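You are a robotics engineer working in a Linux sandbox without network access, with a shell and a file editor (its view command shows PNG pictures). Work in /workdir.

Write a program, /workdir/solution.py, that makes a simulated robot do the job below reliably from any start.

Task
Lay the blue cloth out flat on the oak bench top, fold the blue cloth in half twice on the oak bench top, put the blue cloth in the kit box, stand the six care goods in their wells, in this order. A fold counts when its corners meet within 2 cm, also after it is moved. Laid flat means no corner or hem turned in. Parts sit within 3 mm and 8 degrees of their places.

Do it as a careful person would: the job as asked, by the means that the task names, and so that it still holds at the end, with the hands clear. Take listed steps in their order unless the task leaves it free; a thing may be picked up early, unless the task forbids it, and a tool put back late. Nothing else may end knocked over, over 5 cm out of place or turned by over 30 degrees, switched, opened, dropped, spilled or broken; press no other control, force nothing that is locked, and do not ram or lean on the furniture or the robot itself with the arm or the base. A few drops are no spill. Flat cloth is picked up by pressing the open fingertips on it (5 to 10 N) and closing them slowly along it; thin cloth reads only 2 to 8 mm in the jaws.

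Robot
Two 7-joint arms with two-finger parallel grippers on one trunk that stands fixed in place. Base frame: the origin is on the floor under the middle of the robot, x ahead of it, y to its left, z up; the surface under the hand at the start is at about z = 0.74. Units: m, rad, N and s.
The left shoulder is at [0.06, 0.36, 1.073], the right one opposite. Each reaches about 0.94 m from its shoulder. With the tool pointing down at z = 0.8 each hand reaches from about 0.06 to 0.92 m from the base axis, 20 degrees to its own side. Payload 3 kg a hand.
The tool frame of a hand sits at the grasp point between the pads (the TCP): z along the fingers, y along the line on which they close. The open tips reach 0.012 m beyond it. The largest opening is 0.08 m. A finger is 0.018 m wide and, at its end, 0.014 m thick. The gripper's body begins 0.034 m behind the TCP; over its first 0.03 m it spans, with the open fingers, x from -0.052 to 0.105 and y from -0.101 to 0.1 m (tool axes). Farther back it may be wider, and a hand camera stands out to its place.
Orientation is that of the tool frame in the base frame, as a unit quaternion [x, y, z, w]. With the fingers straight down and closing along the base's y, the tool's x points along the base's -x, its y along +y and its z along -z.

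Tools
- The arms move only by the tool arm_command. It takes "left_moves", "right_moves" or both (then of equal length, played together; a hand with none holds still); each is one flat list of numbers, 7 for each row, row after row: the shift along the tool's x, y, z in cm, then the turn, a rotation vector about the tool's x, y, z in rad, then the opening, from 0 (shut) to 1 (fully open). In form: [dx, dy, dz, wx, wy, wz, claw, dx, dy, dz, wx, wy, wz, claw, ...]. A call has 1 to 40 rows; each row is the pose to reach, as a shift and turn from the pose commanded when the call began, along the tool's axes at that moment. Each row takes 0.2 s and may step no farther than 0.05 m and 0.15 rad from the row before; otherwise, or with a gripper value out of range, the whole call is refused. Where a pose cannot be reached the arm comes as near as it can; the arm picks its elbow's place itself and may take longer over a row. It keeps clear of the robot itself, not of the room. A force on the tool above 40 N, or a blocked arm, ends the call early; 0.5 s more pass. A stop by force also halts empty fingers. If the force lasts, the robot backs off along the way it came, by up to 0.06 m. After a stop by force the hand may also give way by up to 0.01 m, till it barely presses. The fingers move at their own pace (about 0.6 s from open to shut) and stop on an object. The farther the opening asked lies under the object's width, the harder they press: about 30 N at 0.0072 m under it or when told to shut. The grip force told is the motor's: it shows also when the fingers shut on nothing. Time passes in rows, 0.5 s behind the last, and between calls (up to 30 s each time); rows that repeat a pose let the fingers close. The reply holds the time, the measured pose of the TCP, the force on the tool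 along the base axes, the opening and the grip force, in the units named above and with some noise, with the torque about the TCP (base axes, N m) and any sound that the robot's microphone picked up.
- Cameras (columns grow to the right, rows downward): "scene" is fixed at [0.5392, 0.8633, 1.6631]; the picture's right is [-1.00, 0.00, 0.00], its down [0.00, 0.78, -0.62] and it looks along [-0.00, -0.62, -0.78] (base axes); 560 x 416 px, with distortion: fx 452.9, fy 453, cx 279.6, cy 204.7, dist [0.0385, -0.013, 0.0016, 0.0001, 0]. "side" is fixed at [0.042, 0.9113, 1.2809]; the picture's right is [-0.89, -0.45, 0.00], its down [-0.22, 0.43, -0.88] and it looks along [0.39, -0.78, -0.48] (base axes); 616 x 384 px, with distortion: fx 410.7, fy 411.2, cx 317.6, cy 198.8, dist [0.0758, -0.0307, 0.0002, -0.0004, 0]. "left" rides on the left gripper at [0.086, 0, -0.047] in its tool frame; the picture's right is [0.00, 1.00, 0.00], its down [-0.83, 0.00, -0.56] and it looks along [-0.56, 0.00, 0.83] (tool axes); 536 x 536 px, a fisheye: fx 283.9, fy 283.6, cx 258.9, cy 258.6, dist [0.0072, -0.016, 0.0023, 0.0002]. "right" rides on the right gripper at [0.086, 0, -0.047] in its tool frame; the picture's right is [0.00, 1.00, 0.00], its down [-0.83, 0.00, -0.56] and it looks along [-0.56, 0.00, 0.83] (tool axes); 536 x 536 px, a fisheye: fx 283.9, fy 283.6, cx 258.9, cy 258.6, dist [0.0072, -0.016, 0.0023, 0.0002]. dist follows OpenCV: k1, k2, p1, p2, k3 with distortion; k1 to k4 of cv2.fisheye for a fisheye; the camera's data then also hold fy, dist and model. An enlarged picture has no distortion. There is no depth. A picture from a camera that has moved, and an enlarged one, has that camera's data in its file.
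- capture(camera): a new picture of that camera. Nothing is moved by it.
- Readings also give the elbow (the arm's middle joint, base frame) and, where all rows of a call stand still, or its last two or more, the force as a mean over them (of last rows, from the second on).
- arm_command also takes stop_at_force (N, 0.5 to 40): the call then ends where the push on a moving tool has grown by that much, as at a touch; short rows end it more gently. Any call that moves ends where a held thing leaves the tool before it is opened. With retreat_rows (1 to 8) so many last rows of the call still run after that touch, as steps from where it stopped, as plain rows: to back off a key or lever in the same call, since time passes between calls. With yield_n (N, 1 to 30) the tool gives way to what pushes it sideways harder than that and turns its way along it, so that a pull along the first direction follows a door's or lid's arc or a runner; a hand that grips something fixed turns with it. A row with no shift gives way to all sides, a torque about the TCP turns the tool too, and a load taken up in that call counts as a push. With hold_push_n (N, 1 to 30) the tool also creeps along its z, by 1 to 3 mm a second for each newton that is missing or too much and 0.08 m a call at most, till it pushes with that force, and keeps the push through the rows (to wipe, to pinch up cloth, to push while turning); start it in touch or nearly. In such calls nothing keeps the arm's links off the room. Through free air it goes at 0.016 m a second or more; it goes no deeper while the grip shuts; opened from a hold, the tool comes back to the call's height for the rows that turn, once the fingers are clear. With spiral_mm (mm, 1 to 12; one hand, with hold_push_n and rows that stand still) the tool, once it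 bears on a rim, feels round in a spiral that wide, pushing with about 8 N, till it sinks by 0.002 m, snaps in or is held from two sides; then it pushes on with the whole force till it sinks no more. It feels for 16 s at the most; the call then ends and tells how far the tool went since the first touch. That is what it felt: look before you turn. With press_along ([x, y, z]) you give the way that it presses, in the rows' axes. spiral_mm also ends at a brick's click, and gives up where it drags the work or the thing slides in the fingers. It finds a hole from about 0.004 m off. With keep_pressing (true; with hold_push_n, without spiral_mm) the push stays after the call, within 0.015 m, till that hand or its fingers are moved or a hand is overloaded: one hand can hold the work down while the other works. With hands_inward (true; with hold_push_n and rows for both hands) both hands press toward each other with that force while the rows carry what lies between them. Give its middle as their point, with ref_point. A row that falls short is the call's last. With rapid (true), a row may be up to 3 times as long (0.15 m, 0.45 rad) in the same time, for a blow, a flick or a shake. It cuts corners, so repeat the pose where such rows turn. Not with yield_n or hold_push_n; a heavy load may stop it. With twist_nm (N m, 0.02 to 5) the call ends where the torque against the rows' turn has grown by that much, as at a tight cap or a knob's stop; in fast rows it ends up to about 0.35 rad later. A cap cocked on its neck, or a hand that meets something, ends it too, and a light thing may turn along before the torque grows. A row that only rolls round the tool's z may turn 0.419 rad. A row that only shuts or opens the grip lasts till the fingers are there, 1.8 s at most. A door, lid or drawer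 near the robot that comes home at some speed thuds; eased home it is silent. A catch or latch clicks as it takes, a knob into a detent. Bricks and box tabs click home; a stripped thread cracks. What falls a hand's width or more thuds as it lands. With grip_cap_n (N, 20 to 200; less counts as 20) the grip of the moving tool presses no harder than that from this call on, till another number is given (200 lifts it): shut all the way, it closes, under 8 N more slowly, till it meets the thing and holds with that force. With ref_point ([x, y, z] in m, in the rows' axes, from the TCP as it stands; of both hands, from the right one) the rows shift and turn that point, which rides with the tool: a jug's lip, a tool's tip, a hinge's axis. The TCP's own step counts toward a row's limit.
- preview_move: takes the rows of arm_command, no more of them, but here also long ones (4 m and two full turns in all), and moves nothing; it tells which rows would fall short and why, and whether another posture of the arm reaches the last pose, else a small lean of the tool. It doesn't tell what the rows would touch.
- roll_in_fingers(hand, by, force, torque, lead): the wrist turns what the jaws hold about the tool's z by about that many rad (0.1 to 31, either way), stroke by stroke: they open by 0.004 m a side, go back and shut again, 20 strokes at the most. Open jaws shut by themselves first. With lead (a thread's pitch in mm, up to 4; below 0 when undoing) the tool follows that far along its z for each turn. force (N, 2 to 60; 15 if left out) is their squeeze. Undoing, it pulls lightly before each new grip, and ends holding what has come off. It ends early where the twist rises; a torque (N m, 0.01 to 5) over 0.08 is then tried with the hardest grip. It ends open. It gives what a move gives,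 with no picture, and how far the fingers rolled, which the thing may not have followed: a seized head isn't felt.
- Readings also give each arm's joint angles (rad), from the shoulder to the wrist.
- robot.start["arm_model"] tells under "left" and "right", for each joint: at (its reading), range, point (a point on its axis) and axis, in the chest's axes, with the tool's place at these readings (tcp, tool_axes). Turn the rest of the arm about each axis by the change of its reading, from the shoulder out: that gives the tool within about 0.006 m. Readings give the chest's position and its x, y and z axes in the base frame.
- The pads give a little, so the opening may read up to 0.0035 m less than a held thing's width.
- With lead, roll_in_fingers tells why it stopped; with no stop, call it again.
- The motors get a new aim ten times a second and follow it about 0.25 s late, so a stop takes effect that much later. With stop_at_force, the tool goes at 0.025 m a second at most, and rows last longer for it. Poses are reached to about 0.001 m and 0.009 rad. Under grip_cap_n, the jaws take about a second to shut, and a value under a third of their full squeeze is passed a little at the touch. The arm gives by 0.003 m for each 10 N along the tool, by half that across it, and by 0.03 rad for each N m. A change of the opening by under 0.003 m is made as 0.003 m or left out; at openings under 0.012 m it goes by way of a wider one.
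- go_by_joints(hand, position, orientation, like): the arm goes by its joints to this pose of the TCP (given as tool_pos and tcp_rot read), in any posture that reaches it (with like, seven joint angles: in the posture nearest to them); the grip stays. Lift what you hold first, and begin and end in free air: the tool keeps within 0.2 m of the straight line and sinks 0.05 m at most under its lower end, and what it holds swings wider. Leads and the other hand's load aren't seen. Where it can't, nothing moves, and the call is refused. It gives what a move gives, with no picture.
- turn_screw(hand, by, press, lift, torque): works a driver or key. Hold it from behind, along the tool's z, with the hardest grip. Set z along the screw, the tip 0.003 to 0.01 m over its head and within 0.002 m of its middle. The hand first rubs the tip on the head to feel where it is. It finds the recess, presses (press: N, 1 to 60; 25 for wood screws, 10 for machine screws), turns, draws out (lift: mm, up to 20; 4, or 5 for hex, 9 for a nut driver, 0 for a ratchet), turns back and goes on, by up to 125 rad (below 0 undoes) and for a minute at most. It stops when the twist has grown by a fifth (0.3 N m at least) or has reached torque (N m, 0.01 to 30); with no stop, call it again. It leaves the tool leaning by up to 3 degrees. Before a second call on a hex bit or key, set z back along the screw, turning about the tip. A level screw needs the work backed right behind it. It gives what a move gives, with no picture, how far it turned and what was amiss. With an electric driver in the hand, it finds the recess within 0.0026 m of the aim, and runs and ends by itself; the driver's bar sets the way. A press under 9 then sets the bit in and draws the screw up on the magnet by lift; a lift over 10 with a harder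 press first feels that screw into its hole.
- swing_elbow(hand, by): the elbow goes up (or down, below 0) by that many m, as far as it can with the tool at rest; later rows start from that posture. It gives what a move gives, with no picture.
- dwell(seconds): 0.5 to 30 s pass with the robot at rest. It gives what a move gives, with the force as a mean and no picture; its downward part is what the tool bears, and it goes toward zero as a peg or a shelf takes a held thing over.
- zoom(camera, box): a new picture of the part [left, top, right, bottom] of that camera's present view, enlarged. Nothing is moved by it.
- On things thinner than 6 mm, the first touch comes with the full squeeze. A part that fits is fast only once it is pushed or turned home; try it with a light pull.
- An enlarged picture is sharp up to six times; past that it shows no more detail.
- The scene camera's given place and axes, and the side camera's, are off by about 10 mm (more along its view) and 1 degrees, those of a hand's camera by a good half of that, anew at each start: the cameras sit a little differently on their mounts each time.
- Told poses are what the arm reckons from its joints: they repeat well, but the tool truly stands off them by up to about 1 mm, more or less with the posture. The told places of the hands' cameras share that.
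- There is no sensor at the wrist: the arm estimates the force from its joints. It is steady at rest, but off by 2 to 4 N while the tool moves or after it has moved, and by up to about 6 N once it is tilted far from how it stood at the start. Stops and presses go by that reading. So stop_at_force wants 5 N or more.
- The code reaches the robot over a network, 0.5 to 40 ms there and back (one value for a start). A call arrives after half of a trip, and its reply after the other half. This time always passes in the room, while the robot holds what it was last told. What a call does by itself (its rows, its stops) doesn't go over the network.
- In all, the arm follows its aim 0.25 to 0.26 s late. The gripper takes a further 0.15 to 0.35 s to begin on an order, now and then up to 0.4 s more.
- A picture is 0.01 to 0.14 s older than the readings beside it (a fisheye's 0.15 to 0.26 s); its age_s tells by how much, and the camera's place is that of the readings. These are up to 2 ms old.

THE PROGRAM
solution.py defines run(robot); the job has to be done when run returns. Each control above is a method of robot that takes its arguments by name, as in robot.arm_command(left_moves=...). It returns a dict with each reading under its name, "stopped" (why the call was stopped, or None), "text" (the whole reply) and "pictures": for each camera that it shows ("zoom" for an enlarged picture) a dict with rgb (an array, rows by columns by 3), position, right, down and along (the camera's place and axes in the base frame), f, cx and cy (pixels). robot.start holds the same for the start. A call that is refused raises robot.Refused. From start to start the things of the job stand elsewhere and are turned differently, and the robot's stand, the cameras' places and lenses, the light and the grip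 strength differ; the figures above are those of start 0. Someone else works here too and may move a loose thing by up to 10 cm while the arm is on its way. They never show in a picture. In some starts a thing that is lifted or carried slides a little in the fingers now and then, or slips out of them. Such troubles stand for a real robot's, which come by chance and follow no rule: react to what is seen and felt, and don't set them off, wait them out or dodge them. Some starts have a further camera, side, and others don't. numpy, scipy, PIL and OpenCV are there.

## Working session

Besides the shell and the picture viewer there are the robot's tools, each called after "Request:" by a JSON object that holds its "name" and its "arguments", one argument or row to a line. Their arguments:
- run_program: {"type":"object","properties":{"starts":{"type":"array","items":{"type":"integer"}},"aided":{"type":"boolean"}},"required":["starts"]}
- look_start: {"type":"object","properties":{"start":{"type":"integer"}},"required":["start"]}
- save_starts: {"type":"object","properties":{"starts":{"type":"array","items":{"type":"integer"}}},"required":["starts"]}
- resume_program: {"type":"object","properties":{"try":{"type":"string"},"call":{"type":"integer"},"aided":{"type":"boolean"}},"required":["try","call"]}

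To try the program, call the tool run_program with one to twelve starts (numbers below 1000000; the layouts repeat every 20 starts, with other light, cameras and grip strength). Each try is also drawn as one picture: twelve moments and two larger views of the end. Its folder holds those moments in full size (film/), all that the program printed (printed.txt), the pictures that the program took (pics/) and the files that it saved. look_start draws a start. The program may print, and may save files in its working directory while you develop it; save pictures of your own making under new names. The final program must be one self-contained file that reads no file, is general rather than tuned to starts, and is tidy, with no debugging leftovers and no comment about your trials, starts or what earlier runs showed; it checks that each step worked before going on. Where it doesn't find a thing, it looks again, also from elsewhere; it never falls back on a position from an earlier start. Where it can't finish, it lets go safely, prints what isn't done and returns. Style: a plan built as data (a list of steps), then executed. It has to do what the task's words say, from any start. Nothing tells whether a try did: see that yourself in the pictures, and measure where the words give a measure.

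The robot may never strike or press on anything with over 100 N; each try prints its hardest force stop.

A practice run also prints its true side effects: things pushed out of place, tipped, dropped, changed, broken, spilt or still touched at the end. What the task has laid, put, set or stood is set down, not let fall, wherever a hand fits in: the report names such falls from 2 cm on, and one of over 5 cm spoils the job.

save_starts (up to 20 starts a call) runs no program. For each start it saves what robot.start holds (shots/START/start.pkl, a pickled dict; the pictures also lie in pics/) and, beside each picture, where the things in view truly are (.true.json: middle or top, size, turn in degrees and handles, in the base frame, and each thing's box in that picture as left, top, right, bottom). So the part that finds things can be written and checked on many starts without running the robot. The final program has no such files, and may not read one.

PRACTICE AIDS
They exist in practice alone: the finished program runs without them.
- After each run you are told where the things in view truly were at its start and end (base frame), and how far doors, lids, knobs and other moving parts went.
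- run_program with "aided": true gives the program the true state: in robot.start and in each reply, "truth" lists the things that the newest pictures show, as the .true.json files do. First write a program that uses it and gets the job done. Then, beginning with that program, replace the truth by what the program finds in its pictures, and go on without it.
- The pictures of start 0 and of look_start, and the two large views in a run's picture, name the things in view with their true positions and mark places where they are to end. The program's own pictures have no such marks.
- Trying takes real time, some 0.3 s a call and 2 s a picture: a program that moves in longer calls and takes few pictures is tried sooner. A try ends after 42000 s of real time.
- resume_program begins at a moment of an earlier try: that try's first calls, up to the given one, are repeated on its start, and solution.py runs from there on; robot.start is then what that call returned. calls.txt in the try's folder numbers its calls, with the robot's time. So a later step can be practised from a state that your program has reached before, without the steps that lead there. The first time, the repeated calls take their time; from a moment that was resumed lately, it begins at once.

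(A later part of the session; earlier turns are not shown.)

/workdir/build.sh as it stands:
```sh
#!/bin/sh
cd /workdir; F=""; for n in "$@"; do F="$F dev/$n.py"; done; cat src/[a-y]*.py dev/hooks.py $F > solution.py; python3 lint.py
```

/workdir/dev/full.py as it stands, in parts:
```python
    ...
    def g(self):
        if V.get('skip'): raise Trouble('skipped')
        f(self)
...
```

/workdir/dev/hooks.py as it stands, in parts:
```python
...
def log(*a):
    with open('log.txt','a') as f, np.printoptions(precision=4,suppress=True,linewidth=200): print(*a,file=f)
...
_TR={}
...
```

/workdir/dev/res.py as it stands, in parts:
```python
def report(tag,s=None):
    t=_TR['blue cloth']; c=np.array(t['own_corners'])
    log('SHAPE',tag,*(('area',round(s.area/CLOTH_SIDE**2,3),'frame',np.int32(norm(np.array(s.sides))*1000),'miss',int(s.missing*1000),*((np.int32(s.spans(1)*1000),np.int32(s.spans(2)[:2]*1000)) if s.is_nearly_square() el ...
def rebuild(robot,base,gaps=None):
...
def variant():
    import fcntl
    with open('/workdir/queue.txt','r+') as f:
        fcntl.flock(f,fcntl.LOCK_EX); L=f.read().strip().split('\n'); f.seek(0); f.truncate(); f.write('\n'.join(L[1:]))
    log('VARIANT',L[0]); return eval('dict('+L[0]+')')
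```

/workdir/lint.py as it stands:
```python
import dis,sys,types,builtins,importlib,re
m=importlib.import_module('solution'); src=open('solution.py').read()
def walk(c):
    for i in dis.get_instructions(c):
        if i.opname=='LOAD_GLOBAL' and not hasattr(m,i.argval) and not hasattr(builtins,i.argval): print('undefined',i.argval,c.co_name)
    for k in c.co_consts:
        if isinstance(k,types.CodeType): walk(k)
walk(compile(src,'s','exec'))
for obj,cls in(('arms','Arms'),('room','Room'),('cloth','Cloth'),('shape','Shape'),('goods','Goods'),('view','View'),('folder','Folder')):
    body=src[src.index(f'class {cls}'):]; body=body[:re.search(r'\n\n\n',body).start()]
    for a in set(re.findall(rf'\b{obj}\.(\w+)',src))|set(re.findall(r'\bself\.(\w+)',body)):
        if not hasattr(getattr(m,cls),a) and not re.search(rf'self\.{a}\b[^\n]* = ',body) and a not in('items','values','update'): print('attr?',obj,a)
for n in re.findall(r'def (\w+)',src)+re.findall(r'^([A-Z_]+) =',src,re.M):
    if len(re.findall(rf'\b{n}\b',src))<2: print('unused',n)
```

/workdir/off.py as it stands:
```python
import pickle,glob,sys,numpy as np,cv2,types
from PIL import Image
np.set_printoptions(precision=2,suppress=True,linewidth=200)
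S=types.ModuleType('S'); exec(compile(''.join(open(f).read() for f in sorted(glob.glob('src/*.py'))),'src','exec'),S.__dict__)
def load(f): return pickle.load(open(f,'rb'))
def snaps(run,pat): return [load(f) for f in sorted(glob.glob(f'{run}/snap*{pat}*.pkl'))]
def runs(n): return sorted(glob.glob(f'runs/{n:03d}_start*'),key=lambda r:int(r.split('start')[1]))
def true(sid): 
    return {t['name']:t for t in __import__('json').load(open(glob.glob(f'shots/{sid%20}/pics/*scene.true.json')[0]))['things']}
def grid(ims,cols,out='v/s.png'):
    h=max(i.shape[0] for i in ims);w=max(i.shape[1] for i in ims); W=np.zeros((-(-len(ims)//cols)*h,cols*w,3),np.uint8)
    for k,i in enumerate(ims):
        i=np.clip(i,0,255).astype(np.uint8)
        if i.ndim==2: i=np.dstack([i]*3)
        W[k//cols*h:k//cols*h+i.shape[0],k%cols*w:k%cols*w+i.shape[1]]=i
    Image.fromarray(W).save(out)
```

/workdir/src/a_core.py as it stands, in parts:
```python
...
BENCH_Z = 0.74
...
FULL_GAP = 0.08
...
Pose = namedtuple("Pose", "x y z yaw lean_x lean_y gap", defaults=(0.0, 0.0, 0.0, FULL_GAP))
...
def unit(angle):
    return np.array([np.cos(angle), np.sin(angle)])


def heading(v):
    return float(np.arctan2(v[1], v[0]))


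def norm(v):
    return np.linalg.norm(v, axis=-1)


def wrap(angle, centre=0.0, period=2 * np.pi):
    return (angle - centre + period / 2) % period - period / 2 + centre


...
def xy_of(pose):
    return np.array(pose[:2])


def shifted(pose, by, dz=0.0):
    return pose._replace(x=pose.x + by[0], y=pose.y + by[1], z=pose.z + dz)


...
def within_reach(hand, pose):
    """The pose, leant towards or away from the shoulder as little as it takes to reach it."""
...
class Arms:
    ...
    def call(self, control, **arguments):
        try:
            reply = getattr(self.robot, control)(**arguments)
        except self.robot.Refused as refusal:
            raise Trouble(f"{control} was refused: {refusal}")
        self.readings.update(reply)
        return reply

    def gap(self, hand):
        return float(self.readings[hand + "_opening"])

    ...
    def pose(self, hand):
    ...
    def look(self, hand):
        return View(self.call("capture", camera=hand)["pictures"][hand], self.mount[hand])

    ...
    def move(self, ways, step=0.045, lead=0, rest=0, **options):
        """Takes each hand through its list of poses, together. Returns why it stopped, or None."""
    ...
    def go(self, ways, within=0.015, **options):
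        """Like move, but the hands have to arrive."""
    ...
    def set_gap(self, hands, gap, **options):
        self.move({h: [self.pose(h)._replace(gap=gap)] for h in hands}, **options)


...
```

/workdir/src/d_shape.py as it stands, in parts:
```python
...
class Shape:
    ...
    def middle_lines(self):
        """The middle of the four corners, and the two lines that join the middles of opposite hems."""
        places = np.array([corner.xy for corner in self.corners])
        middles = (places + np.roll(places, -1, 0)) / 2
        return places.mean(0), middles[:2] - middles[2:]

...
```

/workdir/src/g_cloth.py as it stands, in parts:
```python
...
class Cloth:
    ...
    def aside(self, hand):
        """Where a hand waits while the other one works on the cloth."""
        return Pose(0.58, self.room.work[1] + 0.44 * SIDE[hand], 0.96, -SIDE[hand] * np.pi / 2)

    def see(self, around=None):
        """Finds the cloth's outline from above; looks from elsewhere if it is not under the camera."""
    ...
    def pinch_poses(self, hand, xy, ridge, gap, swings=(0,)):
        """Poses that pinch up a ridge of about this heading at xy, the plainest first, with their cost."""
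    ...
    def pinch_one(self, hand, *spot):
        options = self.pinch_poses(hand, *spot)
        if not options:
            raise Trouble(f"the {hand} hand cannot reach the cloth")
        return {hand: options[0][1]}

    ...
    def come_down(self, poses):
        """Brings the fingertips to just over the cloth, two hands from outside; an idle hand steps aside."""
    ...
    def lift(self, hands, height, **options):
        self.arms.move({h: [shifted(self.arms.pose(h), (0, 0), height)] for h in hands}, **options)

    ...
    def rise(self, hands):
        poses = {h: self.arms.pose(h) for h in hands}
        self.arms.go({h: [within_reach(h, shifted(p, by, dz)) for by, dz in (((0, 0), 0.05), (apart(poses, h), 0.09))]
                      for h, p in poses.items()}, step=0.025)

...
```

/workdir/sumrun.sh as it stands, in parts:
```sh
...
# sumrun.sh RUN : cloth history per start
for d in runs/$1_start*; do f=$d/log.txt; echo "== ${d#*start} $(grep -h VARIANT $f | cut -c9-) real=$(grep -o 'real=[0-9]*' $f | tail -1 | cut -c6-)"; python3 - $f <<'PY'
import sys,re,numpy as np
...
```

View /workdir/v/s.png

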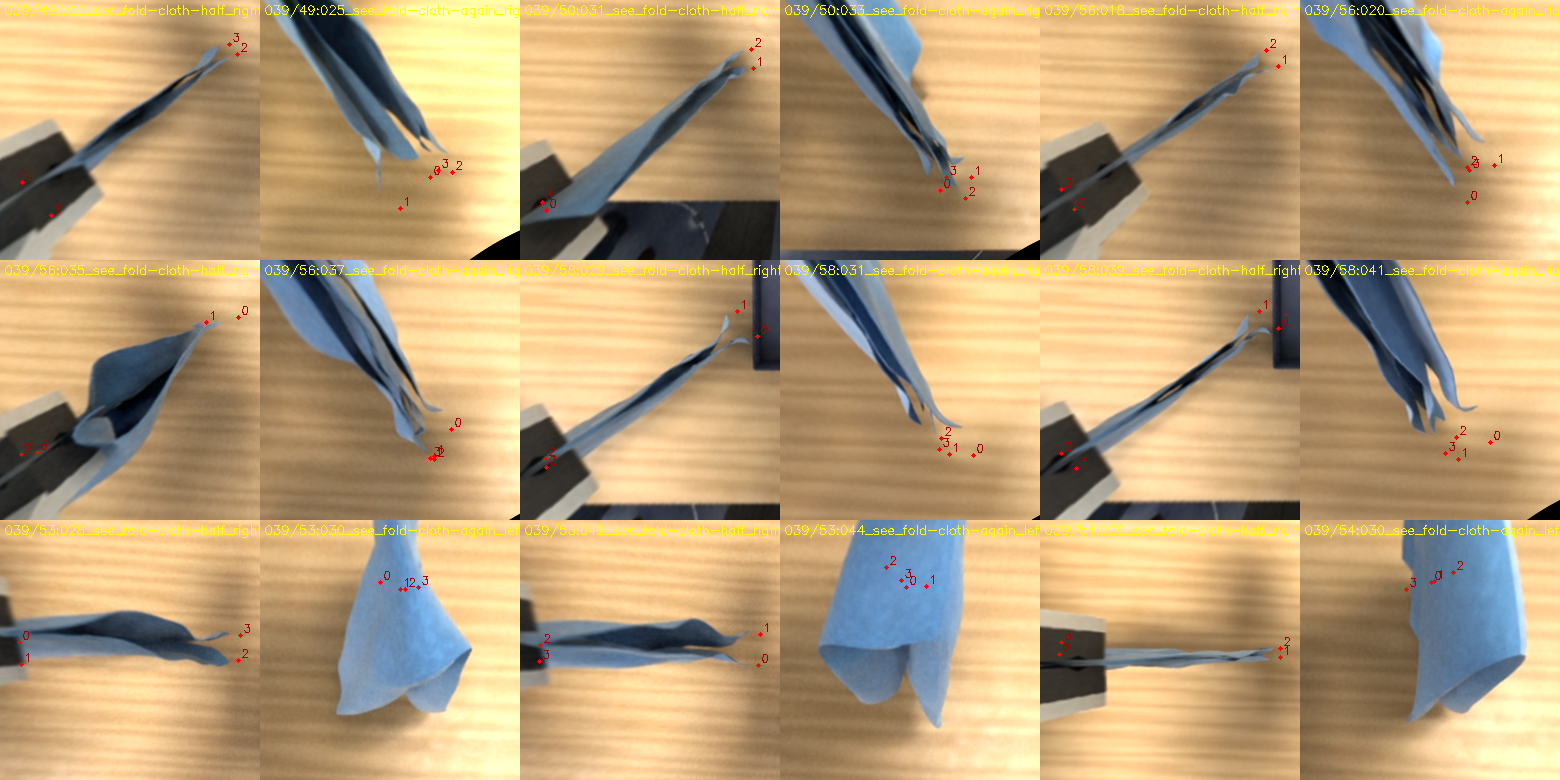

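```bash
cd /workdir; cat > t26.py <<'EOF'
from off import *
import re
# per fold 2: offsets (along toward the open ends, across toward the open hem) of U-L before and of all plies after
def sample(run):
    L=open(run+'/log.txt').read().split('\n'); c1=None; n=0; last=None
    for l in L:
        if ' snap' in l: last=np.array(eval(re.search(r'\((\[\[.*\]\])',l).group(1))) if '[[' in l else last
        if l.startswith('SHAPE f1'): c1=last; hold=None; hg=None
        if l.startswith('hold'): hold=l[5:].strip()
        if l.startswith('hang') and c1 is not None: hg=np.array(eval(l[l.index('[['):]))
        if l.startswith('SHAPE f2') and c1 is not None:
            c2=last; cf=c2; mid=c1.mean(0); far=np.argsort(S.norm(c1-c1[0])); ends=[far[:2],far[2:]]
            if np.mean(hg[ends[0],0])<np.mean(hg[ends[1],0]): ends=ends[::-1]     # bottom end first
            (Lb,Ub),(Lt,Ut)=[sorted(e,key=lambda i:c1[i,2]) for e in ends]
            yield dict(c1=c1,c2=c2,hg=hg,o=(Ub,Lb,Lt,Ut),hold=hold,line=l,i=n); n+=1; c1=None
for run in [r for k in map(int,sys.argv[1:]) for r in runs(k)]:
    snaps_=sorted(glob.glob(run+'/snap*'))
    for s in sample(run):
        Ub,Lb,Lt,Ut=s['o']; c1,c2,hg=s['c1'],s['c2'],s['hg']
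        if 'right' in s['hold']: continue
        al=S.unit(S.heading(c1[Lb]-c1[Lt])); side=np.sign(hg[:,1].mean())      # side of the open hem seen along the way
        ac2=side*np.array([1,0.]); al2=np.array([0,1.]); ac1=np.array([np.sign(ac2[0]),0]) 
        f=lambda d,a,c:np.int32(np.round([1000*d[:2]@a,1000*d[:2]@c])).tolist()
        print(run[5:],s['hold'],'f1 b',f(c1[Ub]-c1[Lb],al,ac1),'t',f(c1[Ut]-c1[Lt],-al,ac1),'| hang',[[int(hg[Lb,2]-hg[i,2]),int(side*(hg[i,1]-hg[Lb,1]))] for i in(Ub,Lt,Ut)],'| f2',[f(c2[i]-c2[Lb],al2,ac2) for i in(Ub,Lt,Ut)],'side',side)
EOF
python3 t26.py 37 39; ls runs | sed 's/_start.*//' | uniq -c | awk '{printf "%s:%s ",$2,$1}'
```

```text
037_start20 {'left': 0.0028} f1 b [-3, 5] t [3, 4] | hang [[-6, 3], [-13, 2], [-13, 6]] | f2 [[-13, 5], [-4, 0], [0, 1]] side 1.0
037_start21 {'left': 0.0025} f1 b [-58, -94] t [27, 39] | hang [[-31, -78], [22, -28], [12, -21]] | f2 [[-28, -78], [28, -14], [32, -14]] side 1.0
037_start22 {'left': 0.0024} f1 b [2, 4] t [-3, -1] | hang [[-7, 8], [1, 2], [-7, -2]] | f2 [[-9, 7], [0, 1], [0, -3]] side 1.0
037_start23 {'left': 0.0024} f1 b [1, 0] t [-19, 72] | hang [[0, 8], [-10, -38], [-13, -12]] | f2 [[0, 2], [-3, -45], [-2, -11]] side 1.0
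037_start24 {'left': 0.0024} f1 b [0, 6] t [3, -4] | hang [[-3, 6], [12, 13], [23, 4]] | f2 [[-9, 10], [23, 11], [26, 9]] side 1.0
037_start25 {'left': 0.0027} f1 b [-2, 2] t [2, 3] | hang [[-13, 7], [-6, 3], [-10, 7]] | f2 [[-19, 16], [-4, 5], [-2, 6]] side 1.0
037_start27 {'left': 0.0026} f1 b [6, 6] t [-5, 4] | hang [[-5, 14], [9, 1], [-1, -9]] | f2 [[-17, 20], [5, 0], [2, -4]] side 1.0
037_start33 {'left': 0.0021} f1 b [15, -2] t [-19, 36] | hang [[-10, 6], [6, -9], [-13, 12]] | f2 [[-19, 30], [5, -4], [-8, 21]] side 1.0
037_start36 {'left': 0.0028} f1 b [0, 1] t [2, 0] | hang [[-8, 3], [-1, 1], [-4, 1]] | f2 [[-15, 18], [-3, 6], [0, 6]] side 1.0
037_start37 {'left': 0.0024} f1 b [-2, 3] t [4, 0] | hang [[-22, 6], [-26, 23], [-27, 25]] | f2 [[-37, 41], [-26, 29], [-23, 31]] side 1.0
039_start53 {'left': 0.0018} f1 b [3, -2] t [0, -6] | hang [[15, -2], [6, 4], [12, -2]] | f2 [[16, -7], [14, 4], [18, -4]] side 1.0
039_start53 {'left': 0.0028} f1 b [1, 3] t [0, 5] | hang [[-7, 1], [0, 6], [-10, 18]] | f2 [[-13, 3], [8, 7], [9, 8]] side 1.0
039_start54 {'left': 0.0031} f1 b [0, 5] t [1, 1] | hang [[-7, 8], [0, -1], [-2, -8]] | f2 [[-11, 11], [0, 0], [2, -2]] side 1.0
002:1 003:4 004:9 005:8 006:12 007:8 008:12 009:1 010:1 011:12 012:1 013:1 014:1 015:1 016:1 017:1 018:1 019:1 020:1 021:1 022:1 023:1 024:1 025:1 026:1 027:1 028:1 029:1 030:1 031:1 032:1 033:1 034:1 035:1 036:1 037:12 038:12 039:12 
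```

```bash
cd /workdir; cat dev/e12.py | cut -c1-260; for r in runs/0{1,2,3}[0-9]_start*; do v=$(grep -h -m1 VARIANT $r/log.txt 2>/dev/null); [ -n "$v" ] && [[ $r != *039* ]] && echo "${r:5} ${v:8:90} $(grep -h '^SHAPE' $r/log.txt | tail -1 | sed 's/.*top [0-9.]* //' | cut -c1-24)"; done
```

```text
def run(robot):
    V=variant(); a,room,C=rebuild(robot,V['base'])
    TAG[0]='see'; s=C.see(); report('pre',s)
    c=np.array(_TR['blue cloth']['own_corners']); mid=c[:,:2].mean(0); k=3
    frame=s.centre+np.array([i*s.sides[0]+j*s.sides[1] for i in(-.5,.5) for j in(-.5,.5)]); tip=frame[np.argmin(norm(frame-c[k,:2]))]
    out=unit(heading(tip-s.centre)); h='right' if tip[1]<room.work[1] else 'left'
    def show(tag):
        TAG[0]='see_'+tag; a.go({h:[shifted(a.pose(h),(0,0),.03)]})
        a.go({h:[within_reach(h,view_pose(tip-out*.02,a.pose(h).yaw,.13,.3))]},rest=1); a.look(h)
        q=np.array(_TR['blue cloth']['own_corners'])[k]; log(tag,'tip out/side/z',np.round(1000*np.r_[turned(q[:2]-tip,-heading(out)),q[2]-BENCH_Z]),_TR['blue cloth']['lies_open'])
    for op in V['ops']:
        if op[0]=='iron':
            _,inset,g,F=op; pose=C.pinch_poses(h,tip-out*inset,heading(out)+np.pi/2,0.)[0][1]; C.come_down({h:pose})
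            a.move({h:[shifted(pose,out*g/2*t)._replace(gap=g*t) for t in np.linspace(0,1,9)]},lead=3,rest=3,hold_push_n=F); show('iron')
        if op[0]=='drag':
            _,inset,d,F=op; pose=C.pinch_poses(h,tip-out*inset,heading(out),0.)[0][1]; C.come_down({h:pose})
            a.move({h:[shifted(pose,-out*d*t) for t in np.linspace(0,1,9)]},lead=4,rest=1,hold_push_n=F); show('drag')
        if op[0]=='stamp':
            _,i0,i1,F=op; pose=C.pinch_poses(h,tip-out*i0,heading(out)+np.pi/2,0.)[0][1]; C.come_down({h:pose})
            end=shifted(pose,out*(i0-i1),-.002); a.go({h:[shifted(pose,(0,0),-.002),end]},step=.008)
            a.move({h:[end]},rest=5,hold_push_n=F); show('stamp')
        if op[0]=='lay':
            _,kw=op; vs=sorted(s.corners,key=lambda v:v.xy[0]); vs=sorted(vs[:2] if kw.pop('near',1) else vs[2:],key=lambda v:-v.xy[1])
            lay2(C,s,C.pinch_pair([C.spot_at(v) for v in vs],(0,-.4,.4))[1],**kw)
            TAG[0]='see'; s=C.see(); report('lay',s)
            c=np.array(_TR['blue cloth']['own_corners']); log('z',c[:,2])
            frame=s.centre+np.array([i*s.sides[0]+j*s.sides[1] for i in(-.5,.5) for j in(-.5,.5)]); tip=frame[np.argmin(norm(frame-c[k,:2]))]
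            out=unit(heading(tip-s.centre)); h='right' if tip[1]<room.work[1] else 'left'
    TAG[0]='see'; s=C.see(); report('post',s)
def lay2(self,shape,poses,shake=0,flip=0):
        arms, work = self.arms, self.room.work
        across = xy_of(poses["left"]) - xy_of(poses["right"])
        turn = wrap(np.pi / 2 - heading(across))
        forward = np.sign(cross(across, shape.middle - xy_of(poses["right"])))*(-1 if flip else 1)
        give = {h: PINCH_GAP / 2 * abs(cross(unit(p.yaw), across)) / norm(across) for h, p in poses.items()}
        self.pinch(poses, {h: -SIDE[h] * give[h] * across / norm(across) * (norm(across) > 0.2) for h in HANDS})
        left, right = (xy_of(arms.pose(h)) for h in HANDS)
        middle, width = (left + right) / 2, norm(left - right)
        end = work + [forward * (CLOTH_SIDE / 2 - 0.03), 0]
        start, top = end - [forward * 0.33, -0.02], BENCH_Z + 0.31
        arms.go(self.carry(poses, [(middle + (start - middle) * k ** 2, 0.84 + (top - 0.84) * k ** 0.5, turn * k, width) for k in np.linspace(0.1, 1, 5)]))
        arms.move(self.carry(poses, [(start, top, turn, 0.35)]), step=0.005, stop_at_force=6)
        width = norm(xy_of(arms.pose("left")) - xy_of(arms.pose("right")))
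        TAG[0]='hang'; arms.look('right')
        if shake:
            arms.move(self.carry(poses,[(start+[forward*shake*k,0],top+.02,turn,width-.01) for k in (0,1,0,1,0,1,0,1,0)]),step=.149,rest=6,rapid=True); arms.look('right')
        arms.go(self.carry(poses, [(start + (end - start) * k, BENCH_Z + z, turn, width)
                                   for k, z in ((0,.29),(0.35, 0.235), (0.92, 0.035), (1, 0.03 if flip else .018))]), step=0.035)
        if flip:
            arms.set_gap(HANDS,.04); arms.go({h:[shifted(arms.pose(h),(forward*.03,0),.08)] for h in HANDS})
        else: self.press_and_slide({h: np.array([forward * 0.015, SIDE[h] * give[h]]) for h in HANDS}, PINCH_GAP)

014_start2 gap=.044,force=18 [ 41 156  18 139 156 142
015_start2 gap=.072,force=18 [18 19 22 25  6 38] [[3,
016_start2 one=1,gap=.072,force=18 [14 15 12  5 14 17] [[5,
017_start2 one=1,gap=.072,force=8 [19 29  4 12 11 29] [[2,
018_start2 one=1,gap=.072,force=30 [288   8 281   4 282 288
019_start2 one=1,gap=.072,force=18,off=.025,d=dict(force=14) [10 30 36  6 36  7] [[12
020_start2 one=1,gap=.08,force=18,off=.012,d=dict(deep=.02,gap=.034) [ 8 20 13  2 14 10] [[0,
021_start2 one=1,gap=.072,force=28,f=dict(stroke=.008) [35 32  6  2  7 35] [[9,
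022_start2 one=1,gap=.058,force=28 [ 6 35  6 28 32 32] [[-6
023_start2 one=1,gap=.072,force=28,f=dict(roll=.7) [17 19 11 13 16 25] [[5,
025_start2 off=.045,gaps=(.014,.007,0.) 
026_start2 off=.045,gaps=(.014,.005) 
027_start2 off=0,gaps=(.03,.02,.012,0.) 
028_start2 off=0,g0=.08,gaps=(.028,),up=.016 
029_start2 f=dict() [3 9 8 1 8 3] [[0, 2], [
030_start2 f=dict(up=.012) [4 9 8 1 7 4] [[0, 2], [
031_start2 f=dict(gap=.07,narrow=.024,up=.013) [14 27 10  7 17 19] [[1,
032_start13 base='011_start13',ops=[('iron',.05,.06,4),('iron',.045,.06,8)] [282 279 271 268 397 380
033_start0 base='011_start0',ops=[('drag',.02,.025,3),('iron',.07,.06,4)] [275 278 259 245 398 346
034_start13 base='011_start13',ops=[('stamp',.05,.016,6)] [281 276 276 275 395 387
035_start0 base='011_start0',ops=[('lay',dict(shake=.14))] [265 281 261 262 400 355
036_start0 base='011_start0',ops=[('lay',dict(flip=1)),('stamp',.06,.016,6)] [190 263 177 276 359 291
```

```bash
cd /workdir; grep -E '^(STEP fold|edges|SHAPE f1)' runs/037_start36/log.txt | cut -c1-200; head -c 600 runs/037_start36/calls.txt; grep -n '' runs/037_start36/calls.txt | sed -n '95,100p' | cut -c1-150; ls runs/037_start36/pics | sed 's/.*_//' | sort | uniq -c
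cat > dev/x.py <<'EOF'
V={}
def hurry(step): return False
def found(*a): pass
def hang(*a): pass
def corners(): return np.array(_TR['blue cloth']['own_corners'])
def plies(c,way):
    o=np.argsort(-c[:,:2]@way); (Lb,Ub),(Lt,Ut)=[sorted(e,key=lambda i:c[i,2]) for e in(o[:2],o[2:])]; return Ub,Lb,Lt,Ut
def tell(tag,o,way,hung=False):
    c=corners(); Ub,Lb,Lt,Ut=o; f=lambda d:[int(round(1000*(-d[2] if hung else -d[:2]@way))),int(round(1000*d[0]))]
    log('RES',tag,[f(c[i]-c[Lb]) for i in(Ub,Lt,Ut)],'gap',int(1000*norm(c[:,None,:2]-c[:,:2]).max()),'top',_TR['blue cloth']['top_z'])
def peek(a,tag):
    TAG[0]=tag; a.call('capture',camera='scene')
def run(robot):
    V.update(variant()); a,room,C=rebuild(robot,V.get('base','037_start36')); g=V.get; L='left'; way=unit(-np.pi/2)
    TAG[0]='see'; s=C.see(room.work); report('f1',s); o=plies(corners(),way)
    if g('iron'):
        centre,lines=s.middle_lines(); long=max(lines,key=norm); long=long/norm(long); spine=centre-[norm(min(lines,key=norm))/2-g('in',.006),0]
        for k in g('spots',(0,.045,-.045,.09,-.09,.118,-.118)):
            p=C.pinch_poses(L,spine+k*long,heading(long)+np.pi/2,.016)[0][1]; p=p._replace(z=p.z+.006)
            if k==0: C.come_down({L:p})
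            else: a.go({L:[shifted(a.pose(L),(0,0),.018),shifted(p,(0,0),.012),p]})
            a.move({L:[p]},rest=6,hold_push_n=g('iron'))
        C.rise([L]); s=C.see(room.work); report('f1',s)
    centre,lines=s.middle_lines(); ridge=wrap(heading(min(lines,key=norm)),0,np.pi)
    poses=C.pinch_one(L,centre+g('off',0)*unit(ridge)-way*g('bias',0),ridge,g('gap',FULL_GAP)); p=poses[L]; F=g('force',20)
    C.come_down(poses); a.move({L:[p]},rest=5,hold_push_n=F)
    a.move({L:[p._replace(z=a.pose(L).z,gap=x) for x in np.linspace(p.gap,g('narrow',.028),4)]},lead=2,rest=5,hold_push_n=F)
    C.lift(poses,g('up',.016),step=.006,rest=1); a.set_gap(poses,0.); log('hold',a.gap(L))
    end=np.array([room.bay[0],max(room.bay[1]+.171,0.)]); start=end-way*(g('sweep',.16)+.13); turn=wrap(heading(way)+np.pi/2-ridge,0,np.pi); roll=g('roll',0)
    def at(xy,h,r=0,t=turn): return within_reach(L,Pose(*xy,BENCH_Z+h,p.yaw+t,*(-way*r),0.))
    a.go({L:[at(xy_of(p),.17,0,0),at(start,.17)]},step=.025,rest=2)
    a.go({'right':[Pose(.62,start[1]-.26,.86,np.pi/2,0,.3)]}); TAG[0]='hang'; a.look('right'); tell('hang',o,way,True); a.go({'right':[C.aside('right')]})
    low=max(.021,.103*np.sin(roll)-.034*np.cos(roll)+.006)
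    a.go({L:[at(start,.16,roll),at(end-.13*way,.105,roll),at(end-.015*way,low+.009,roll),at(end,low,roll)]},step=.025)
    peek(a,'laid'); tell('laid',o,way)
    a.set_gap(poses,.02)
    if roll: a.go({L:[shifted(a.pose(L),way*.02,.012)]},step=.012)
    C.rise(poses); TAG[0]='see'; s=C.see(end-.06*way); report('f2',s); tell('f2',o,way)
EOF
./build.sh res x; echo "iron=12" > queue.txt
```

```text
edges [ 0.2907  0.9891 -0.7913  0.4087] bay [ 0.5552 -0.3692] work [0.5275 0.08  ]
STEP fold the cloth in half call 59
SHAPE f1 area 0.474 frame [144 291] miss 13 | open 0.47 top 0.763 [283   4 285   5 283 285] [[1, 141], [-1, -142], [0, -142], [1, 143]]
STEP fold the cloth in half again call 72
1 0.1 s capture
2 0.1 s capture
3 3.5 s arm_command
4 3.5 s capture
5 3.5 s capture
6 7.3 s arm_command
7 7.4 s capture
8 7.4 s capture
9 11.2 s arm_command
10 11.2 s capture
11 11.3 s capture
12 20.6 s arm_command
13 20.6 s capture
14 24.6 s arm_command
15 24.6 s capture
16 28.7 s arm_command
17 28.7 s capture
18 30.4 s arm_command
19 30.4 s capture
20 34.7 s arm_command
21 34.8 s capture
22 40.7 s arm_command
23 41.6 s arm_command
24 52.4 s arm_command
25 53.6 s arm_command
26 58.4 s arm_command
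27 60.8 s arm_command
28 64.1 s arm_command
29 66.9 s arm_command
30 69.0 s arm_command
31 72.1 s95:95 215.2 s arm_command
96:96 220.5 s arm_command
97:97 221.5 s arm_command
98:98 222.8 s arm_command
99:99 226.8 s arm_command
100:100 226.8 s capture
      7 left.json
      7 left.png
    105 right.json
    105 right.png
      1 scene.json
      1 scene.png
      1 side.json
      1 side.png
attr? room min
unused start_id
unused thing
```

Request:
{"name": "resume_program", "arguments": {
  "try": "037_start36",
  "call": 72,
  "aided": true
}}

```text
start 36: the program ran to its end; ended at 256 s after 40 calls; force stops 0; side effects: none; picture: runs/040_start36/film.png
truly, at the start (base frame, m): blue cloth middle [0.58, 0.122, 0.759], its own corners [[0.49, 0.161, 0.746], [0.555, 0.113, 0.741], [0.558, 0.06, 0.741], [0.643, 0.226, 0.742]], 28% lying open; oak bench top top [0.64, -0.19, 0.74], turned -90.0 degrees; kit box top [0.55, -0.368, 0.744], turned -90.0 degrees; teal wash bottle middle [0.397, -0.269, 0.775], turned -92.0 degrees; yellow wax stick middle [0.33, -0.369, 0.768], turned 71.0 degrees; pink polish jar middle [0.39, -0.493, 0.761], turned 126.0 degrees; red dusting brush middle [0.488, -0.602, 0.768], turned -29.0 degrees; green silk reel middle [0.382, -0.63, 0.763], turned -2.0 degrees; purple pearl vial middle [0.423, -0.76, 0.765], turned -21.0 degrees; navy kit box middle [0.55, -0.42, 0.753], turned -90.0 degrees; purple seed bead jar middle [0.925, 0.13, 0.782], turned -81.0 degrees; green seed bead jar middle [0.935, 0.22, 0.782], turned -90.0 degrees
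truly, at the end (base frame, m): blue cloth middle [0.555, 0.039, 0.747], its own corners [[0.615, 0.118, 0.743], [0.623, 0.096, 0.744], [0.62, 0.095, 0.742], [0.623, 0.107, 0.747]], 24% lying open; oak bench top top [0.64, -0.19, 0.74], turned -90.0 degrees; kit box top [0.55, -0.368, 0.744], turned -90.0 degrees; teal wash bottle middle [0.397, -0.269, 0.775], turned -92.0 degrees; yellow wax stick middle [0.33, -0.369, 0.768], turned 71.0 degrees; pink polish jar middle [0.39, -0.493, 0.761], turned 126.0 degrees; red dusting brush middle [0.488, -0.602, 0.768], turned -29.0 degrees; green silk reel middle [0.382, -0.63, 0.763], turned -2.0 degrees; purple pearl vial middle [0.423, -0.76, 0.765], turned -21.0 degrees; orange seed bead jar middle [0.92, 0.31, 0.782], turned -99.0 degrees
```

```bash
cd /workdir; cat > r.sh <<'EOF'
#!/bin/bash
for n in "$@"; do grep -hE '^(VARIANT|RES|hold|SHAPE|Trace|TROUB)' runs/${n}_start*/log.txt | sed 's/| open.*top \([0-9.]*\) .*/top \1/' | cut -c1-150; done
EOF
chmod +x r.sh; ./r.sh 040; ls runs/040_start36 | head -20; python3 t14.py 5 300 040/36
```

```text
VARIANT iron=12
SHAPE f1 area 0.474 frame [145 290] miss 12 top 0.763
SHAPE f1 area 0.472 frame [143 290] miss 13 top 0.76
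hold 0.0025
RES hang [[1, -2], [20, -15], [6, -9]] gap 45 top 0.92
RES laid [[-1, -2], [22, -8], [11, 0]] gap 23 top 0.784
SHAPE f2 area 0.248 frame [141 155] miss 18 top 0.78
RES f2 [[-1, -3], [22, -8], [11, 0]] gap 23 top 0.78
calls.txt
film
film.png
log.txt
pics
printed.txt
snap001_see_right.pkl
snap002_see_right.pkl
snap003_hang_right.pkl
snap004_laid_scene.pkl
snap005_see_right.pkl
solution.py
```

View /workdir/v/s.png

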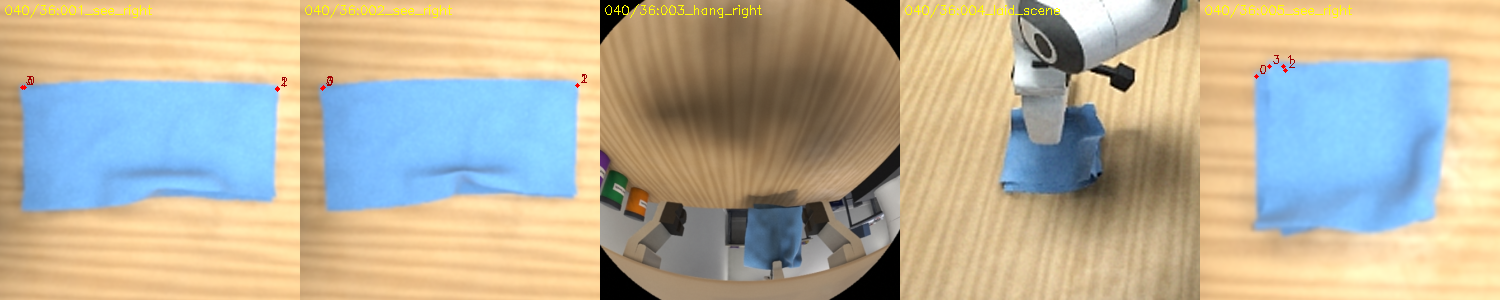

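```bash
cd /workdir; A=""; for r in 039_start{49,50,53,54,56,58} 037_start{20,22,24,25,27,37}; do n=$(grep -B1 -E '^SHAPE f[12]' runs/$r/log.txt | grep -o 'snap[0-9]*' | sed 's/snap0*//' | head -2 | paste -sd,); A="$A ${r/_start//}:$n"; echo $r $(grep -m1 '^SHAPE f1' runs/$r/log.txt | grep -o 'top [0-9.]*'); done; python3 t14.py 8 200 $A
```

```text
039_start49 top 0.755
039_start50 top 0.754
039_start53 top 0.754
039_start54 top 0.754
039_start56 top 0.754
039_start58 top 0.756
037_start20 top 0.755
037_start22 top 0.765
037_start24 top 0.755
037_start25 top 0.762
037_start27 top 0.754
037_start37 top 0.76
```

View /workdir/v/s.png

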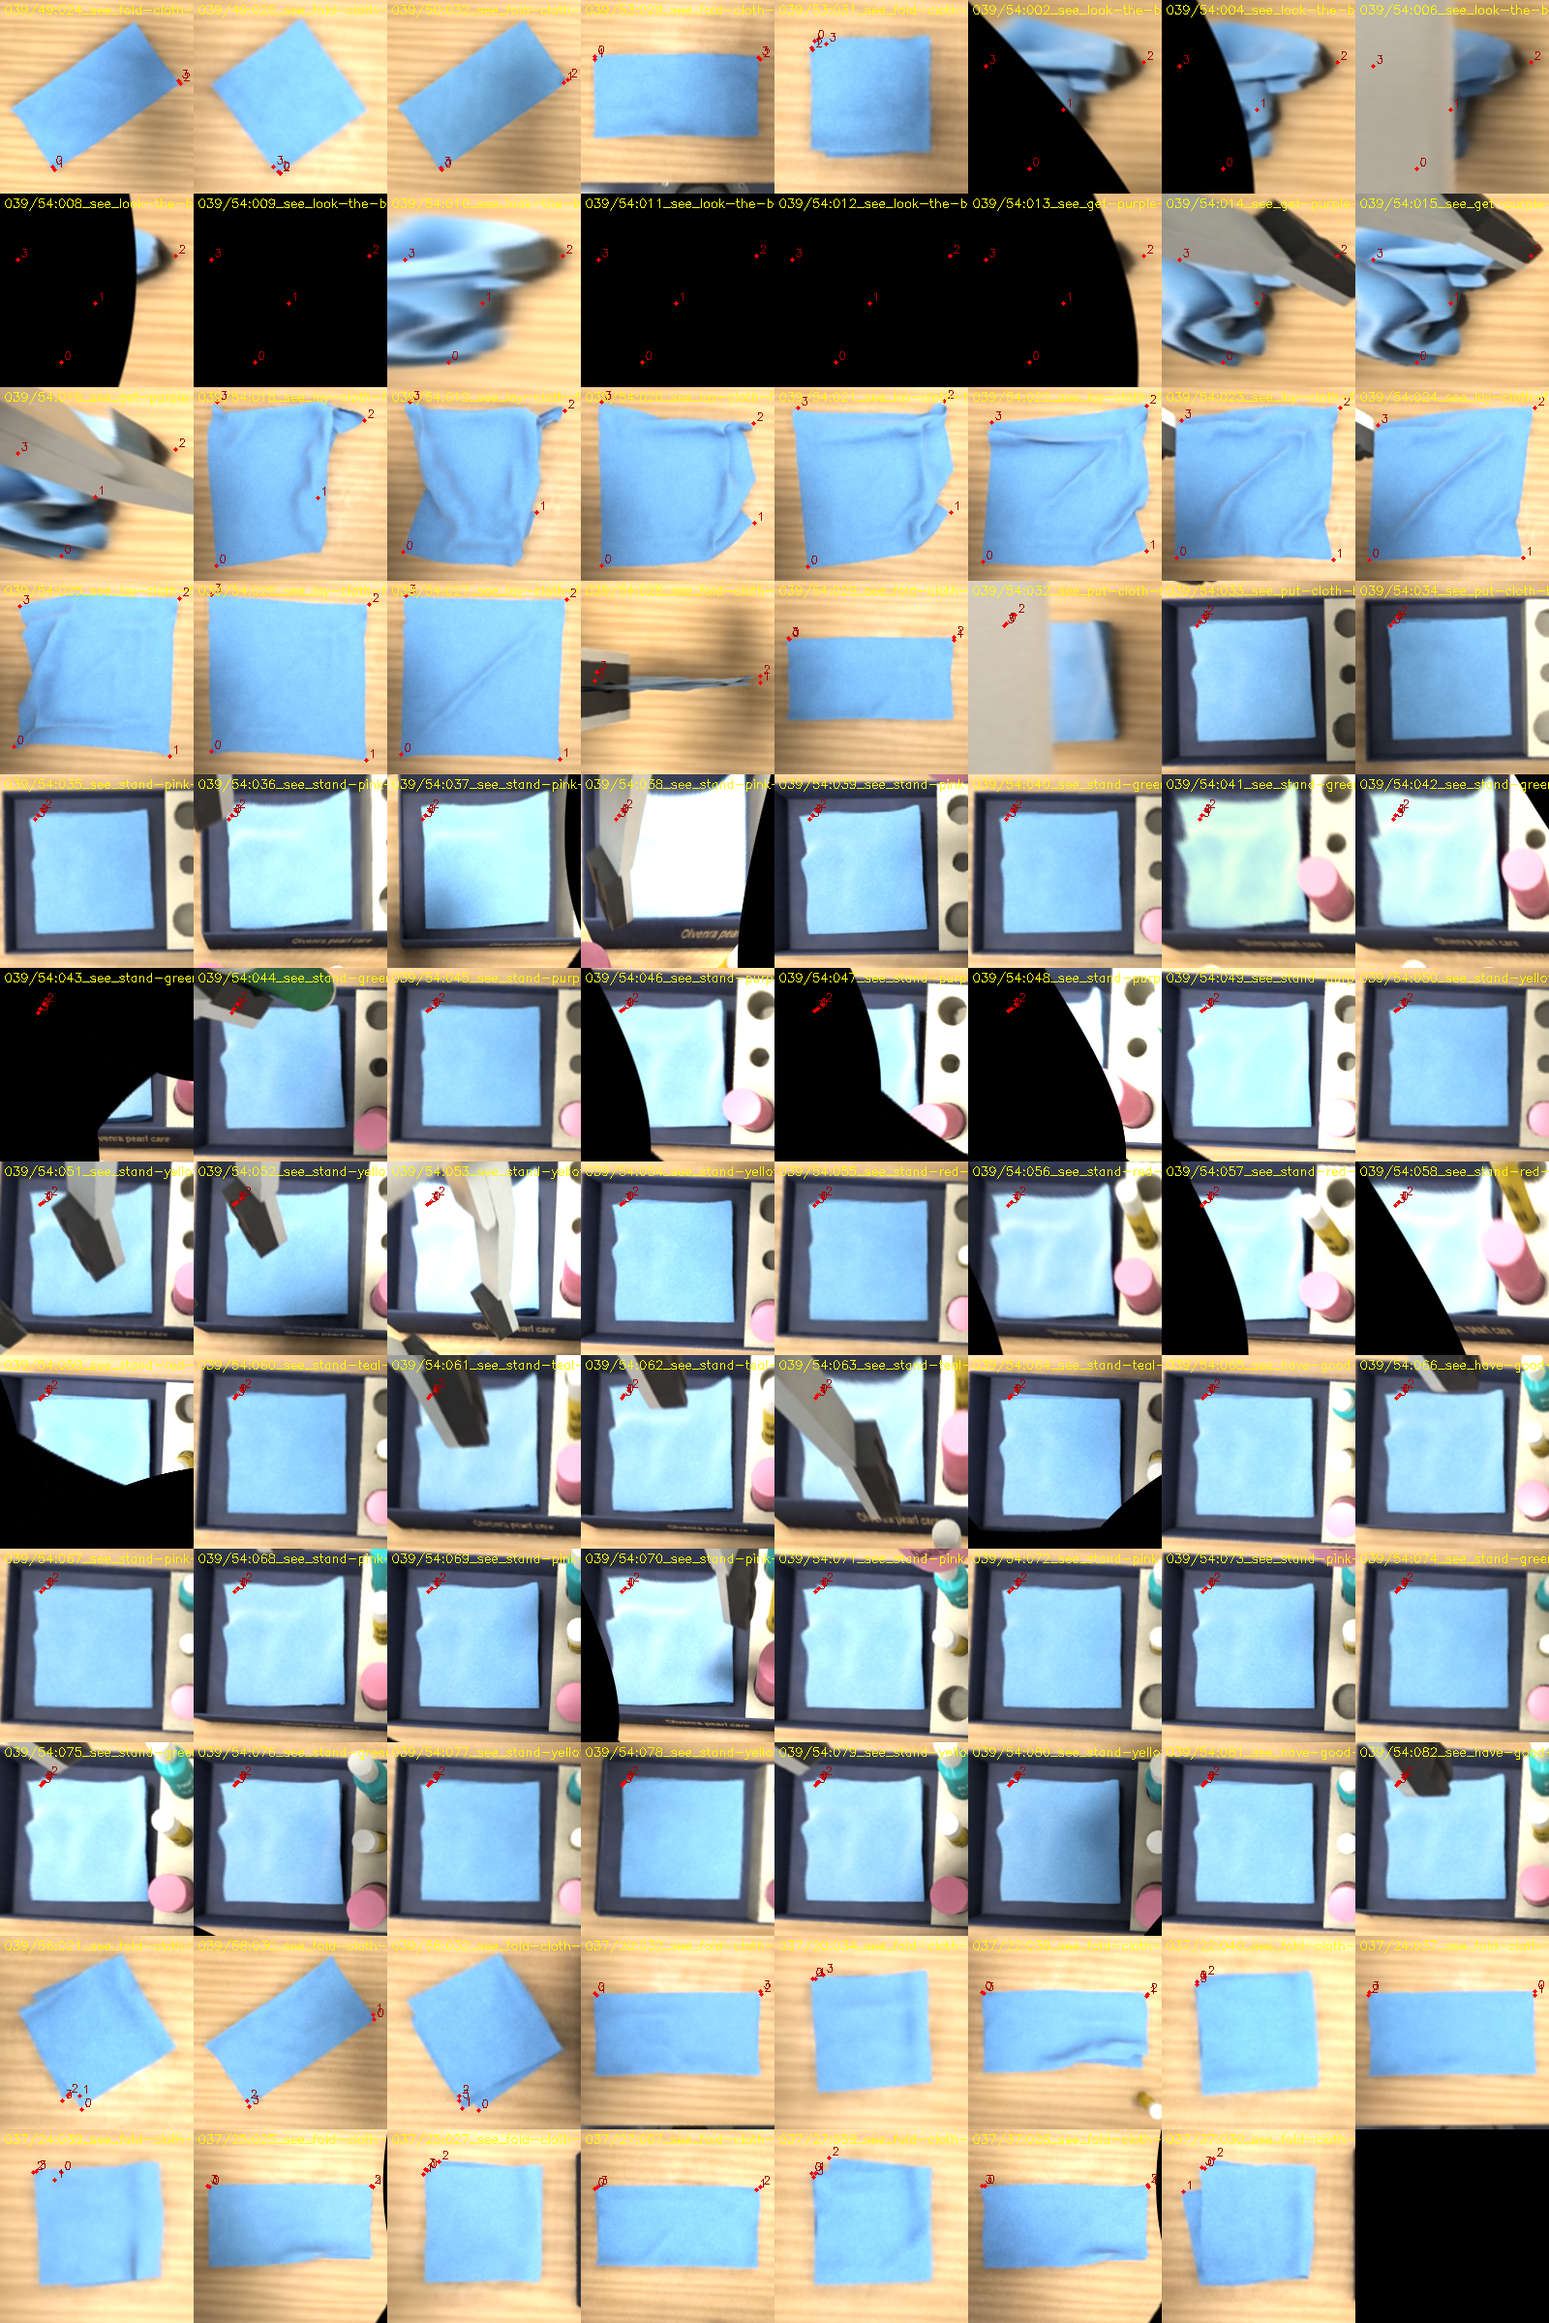

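```bash
cd /workdir; ls; wc -l src/*.py dev/*.py; cat build.sh; ls runs | tail -30
```

```text
build.sh
cam.py
dev
kin.py
lg.sh
lint.py
mock.py
mock2.py
mounts6.pkl
off.py
pics
queue.txt
r.sh
runs
sh2.py
sheet.py
shots
solution.py
src
src_037
src_old
start0
sumrun.sh
sumstarts.py
t1.py
t10.py
t11.py
t12.py
t13.py
t14.py
t15.py
t16.py
t17.py
t18.py
t19.py
t2.py
t20.py
t21.py
t22.py
t23.py
t24.py
t25.py
t26.py
t3.py
t4.py
t5.py
t6.py
t7.py
t8.py
t9.py
v
   361 src/a_core.py
    63 src/b_bench.py
   207 src/c_find.py
   107 src/d_shape.py
   161 src/e_room.py
   294 src/f_goods.py
   387 src/g_cloth.py
    59 src/h_plan.py
    19 dev/e1.py
     7 dev/e10.py
    16 dev/e11.py
    52 dev/e12.py
    16 dev/e2.py
    64 dev/e3.py
    42 dev/e4.py
    18 dev/e5.py
    22 dev/e6.py
    43 dev/e7.py
    25 dev/e8.py
    68 dev/e9.py
    76 dev/fold.py
    40 dev/full.py
    19 dev/goods_test.py
    40 dev/hooks.py
   120 dev/lib.py
    22 dev/res.py
    38 dev/x.py
  2386 total
#!/bin/sh
cd /workdir; F=""; for n in "$@"; do F="$F dev/$n.py"; done; cat src/[a-y]*.py dev/hooks.py $F > solution.py; python3 lint.py
037_start28
037_start32
037_start33
037_start36
037_start37
038_start48
038_start49
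038_start50
038_start51
038_start52
038_start53
038_start54
038_start55
038_start56
038_start57
038_start58
038_start59
039_start48
039_start49
039_start50
039_start51
039_start52
039_start53
039_start54
039_start55
039_start56
039_start57
039_start58
039_start59
040_start36
```

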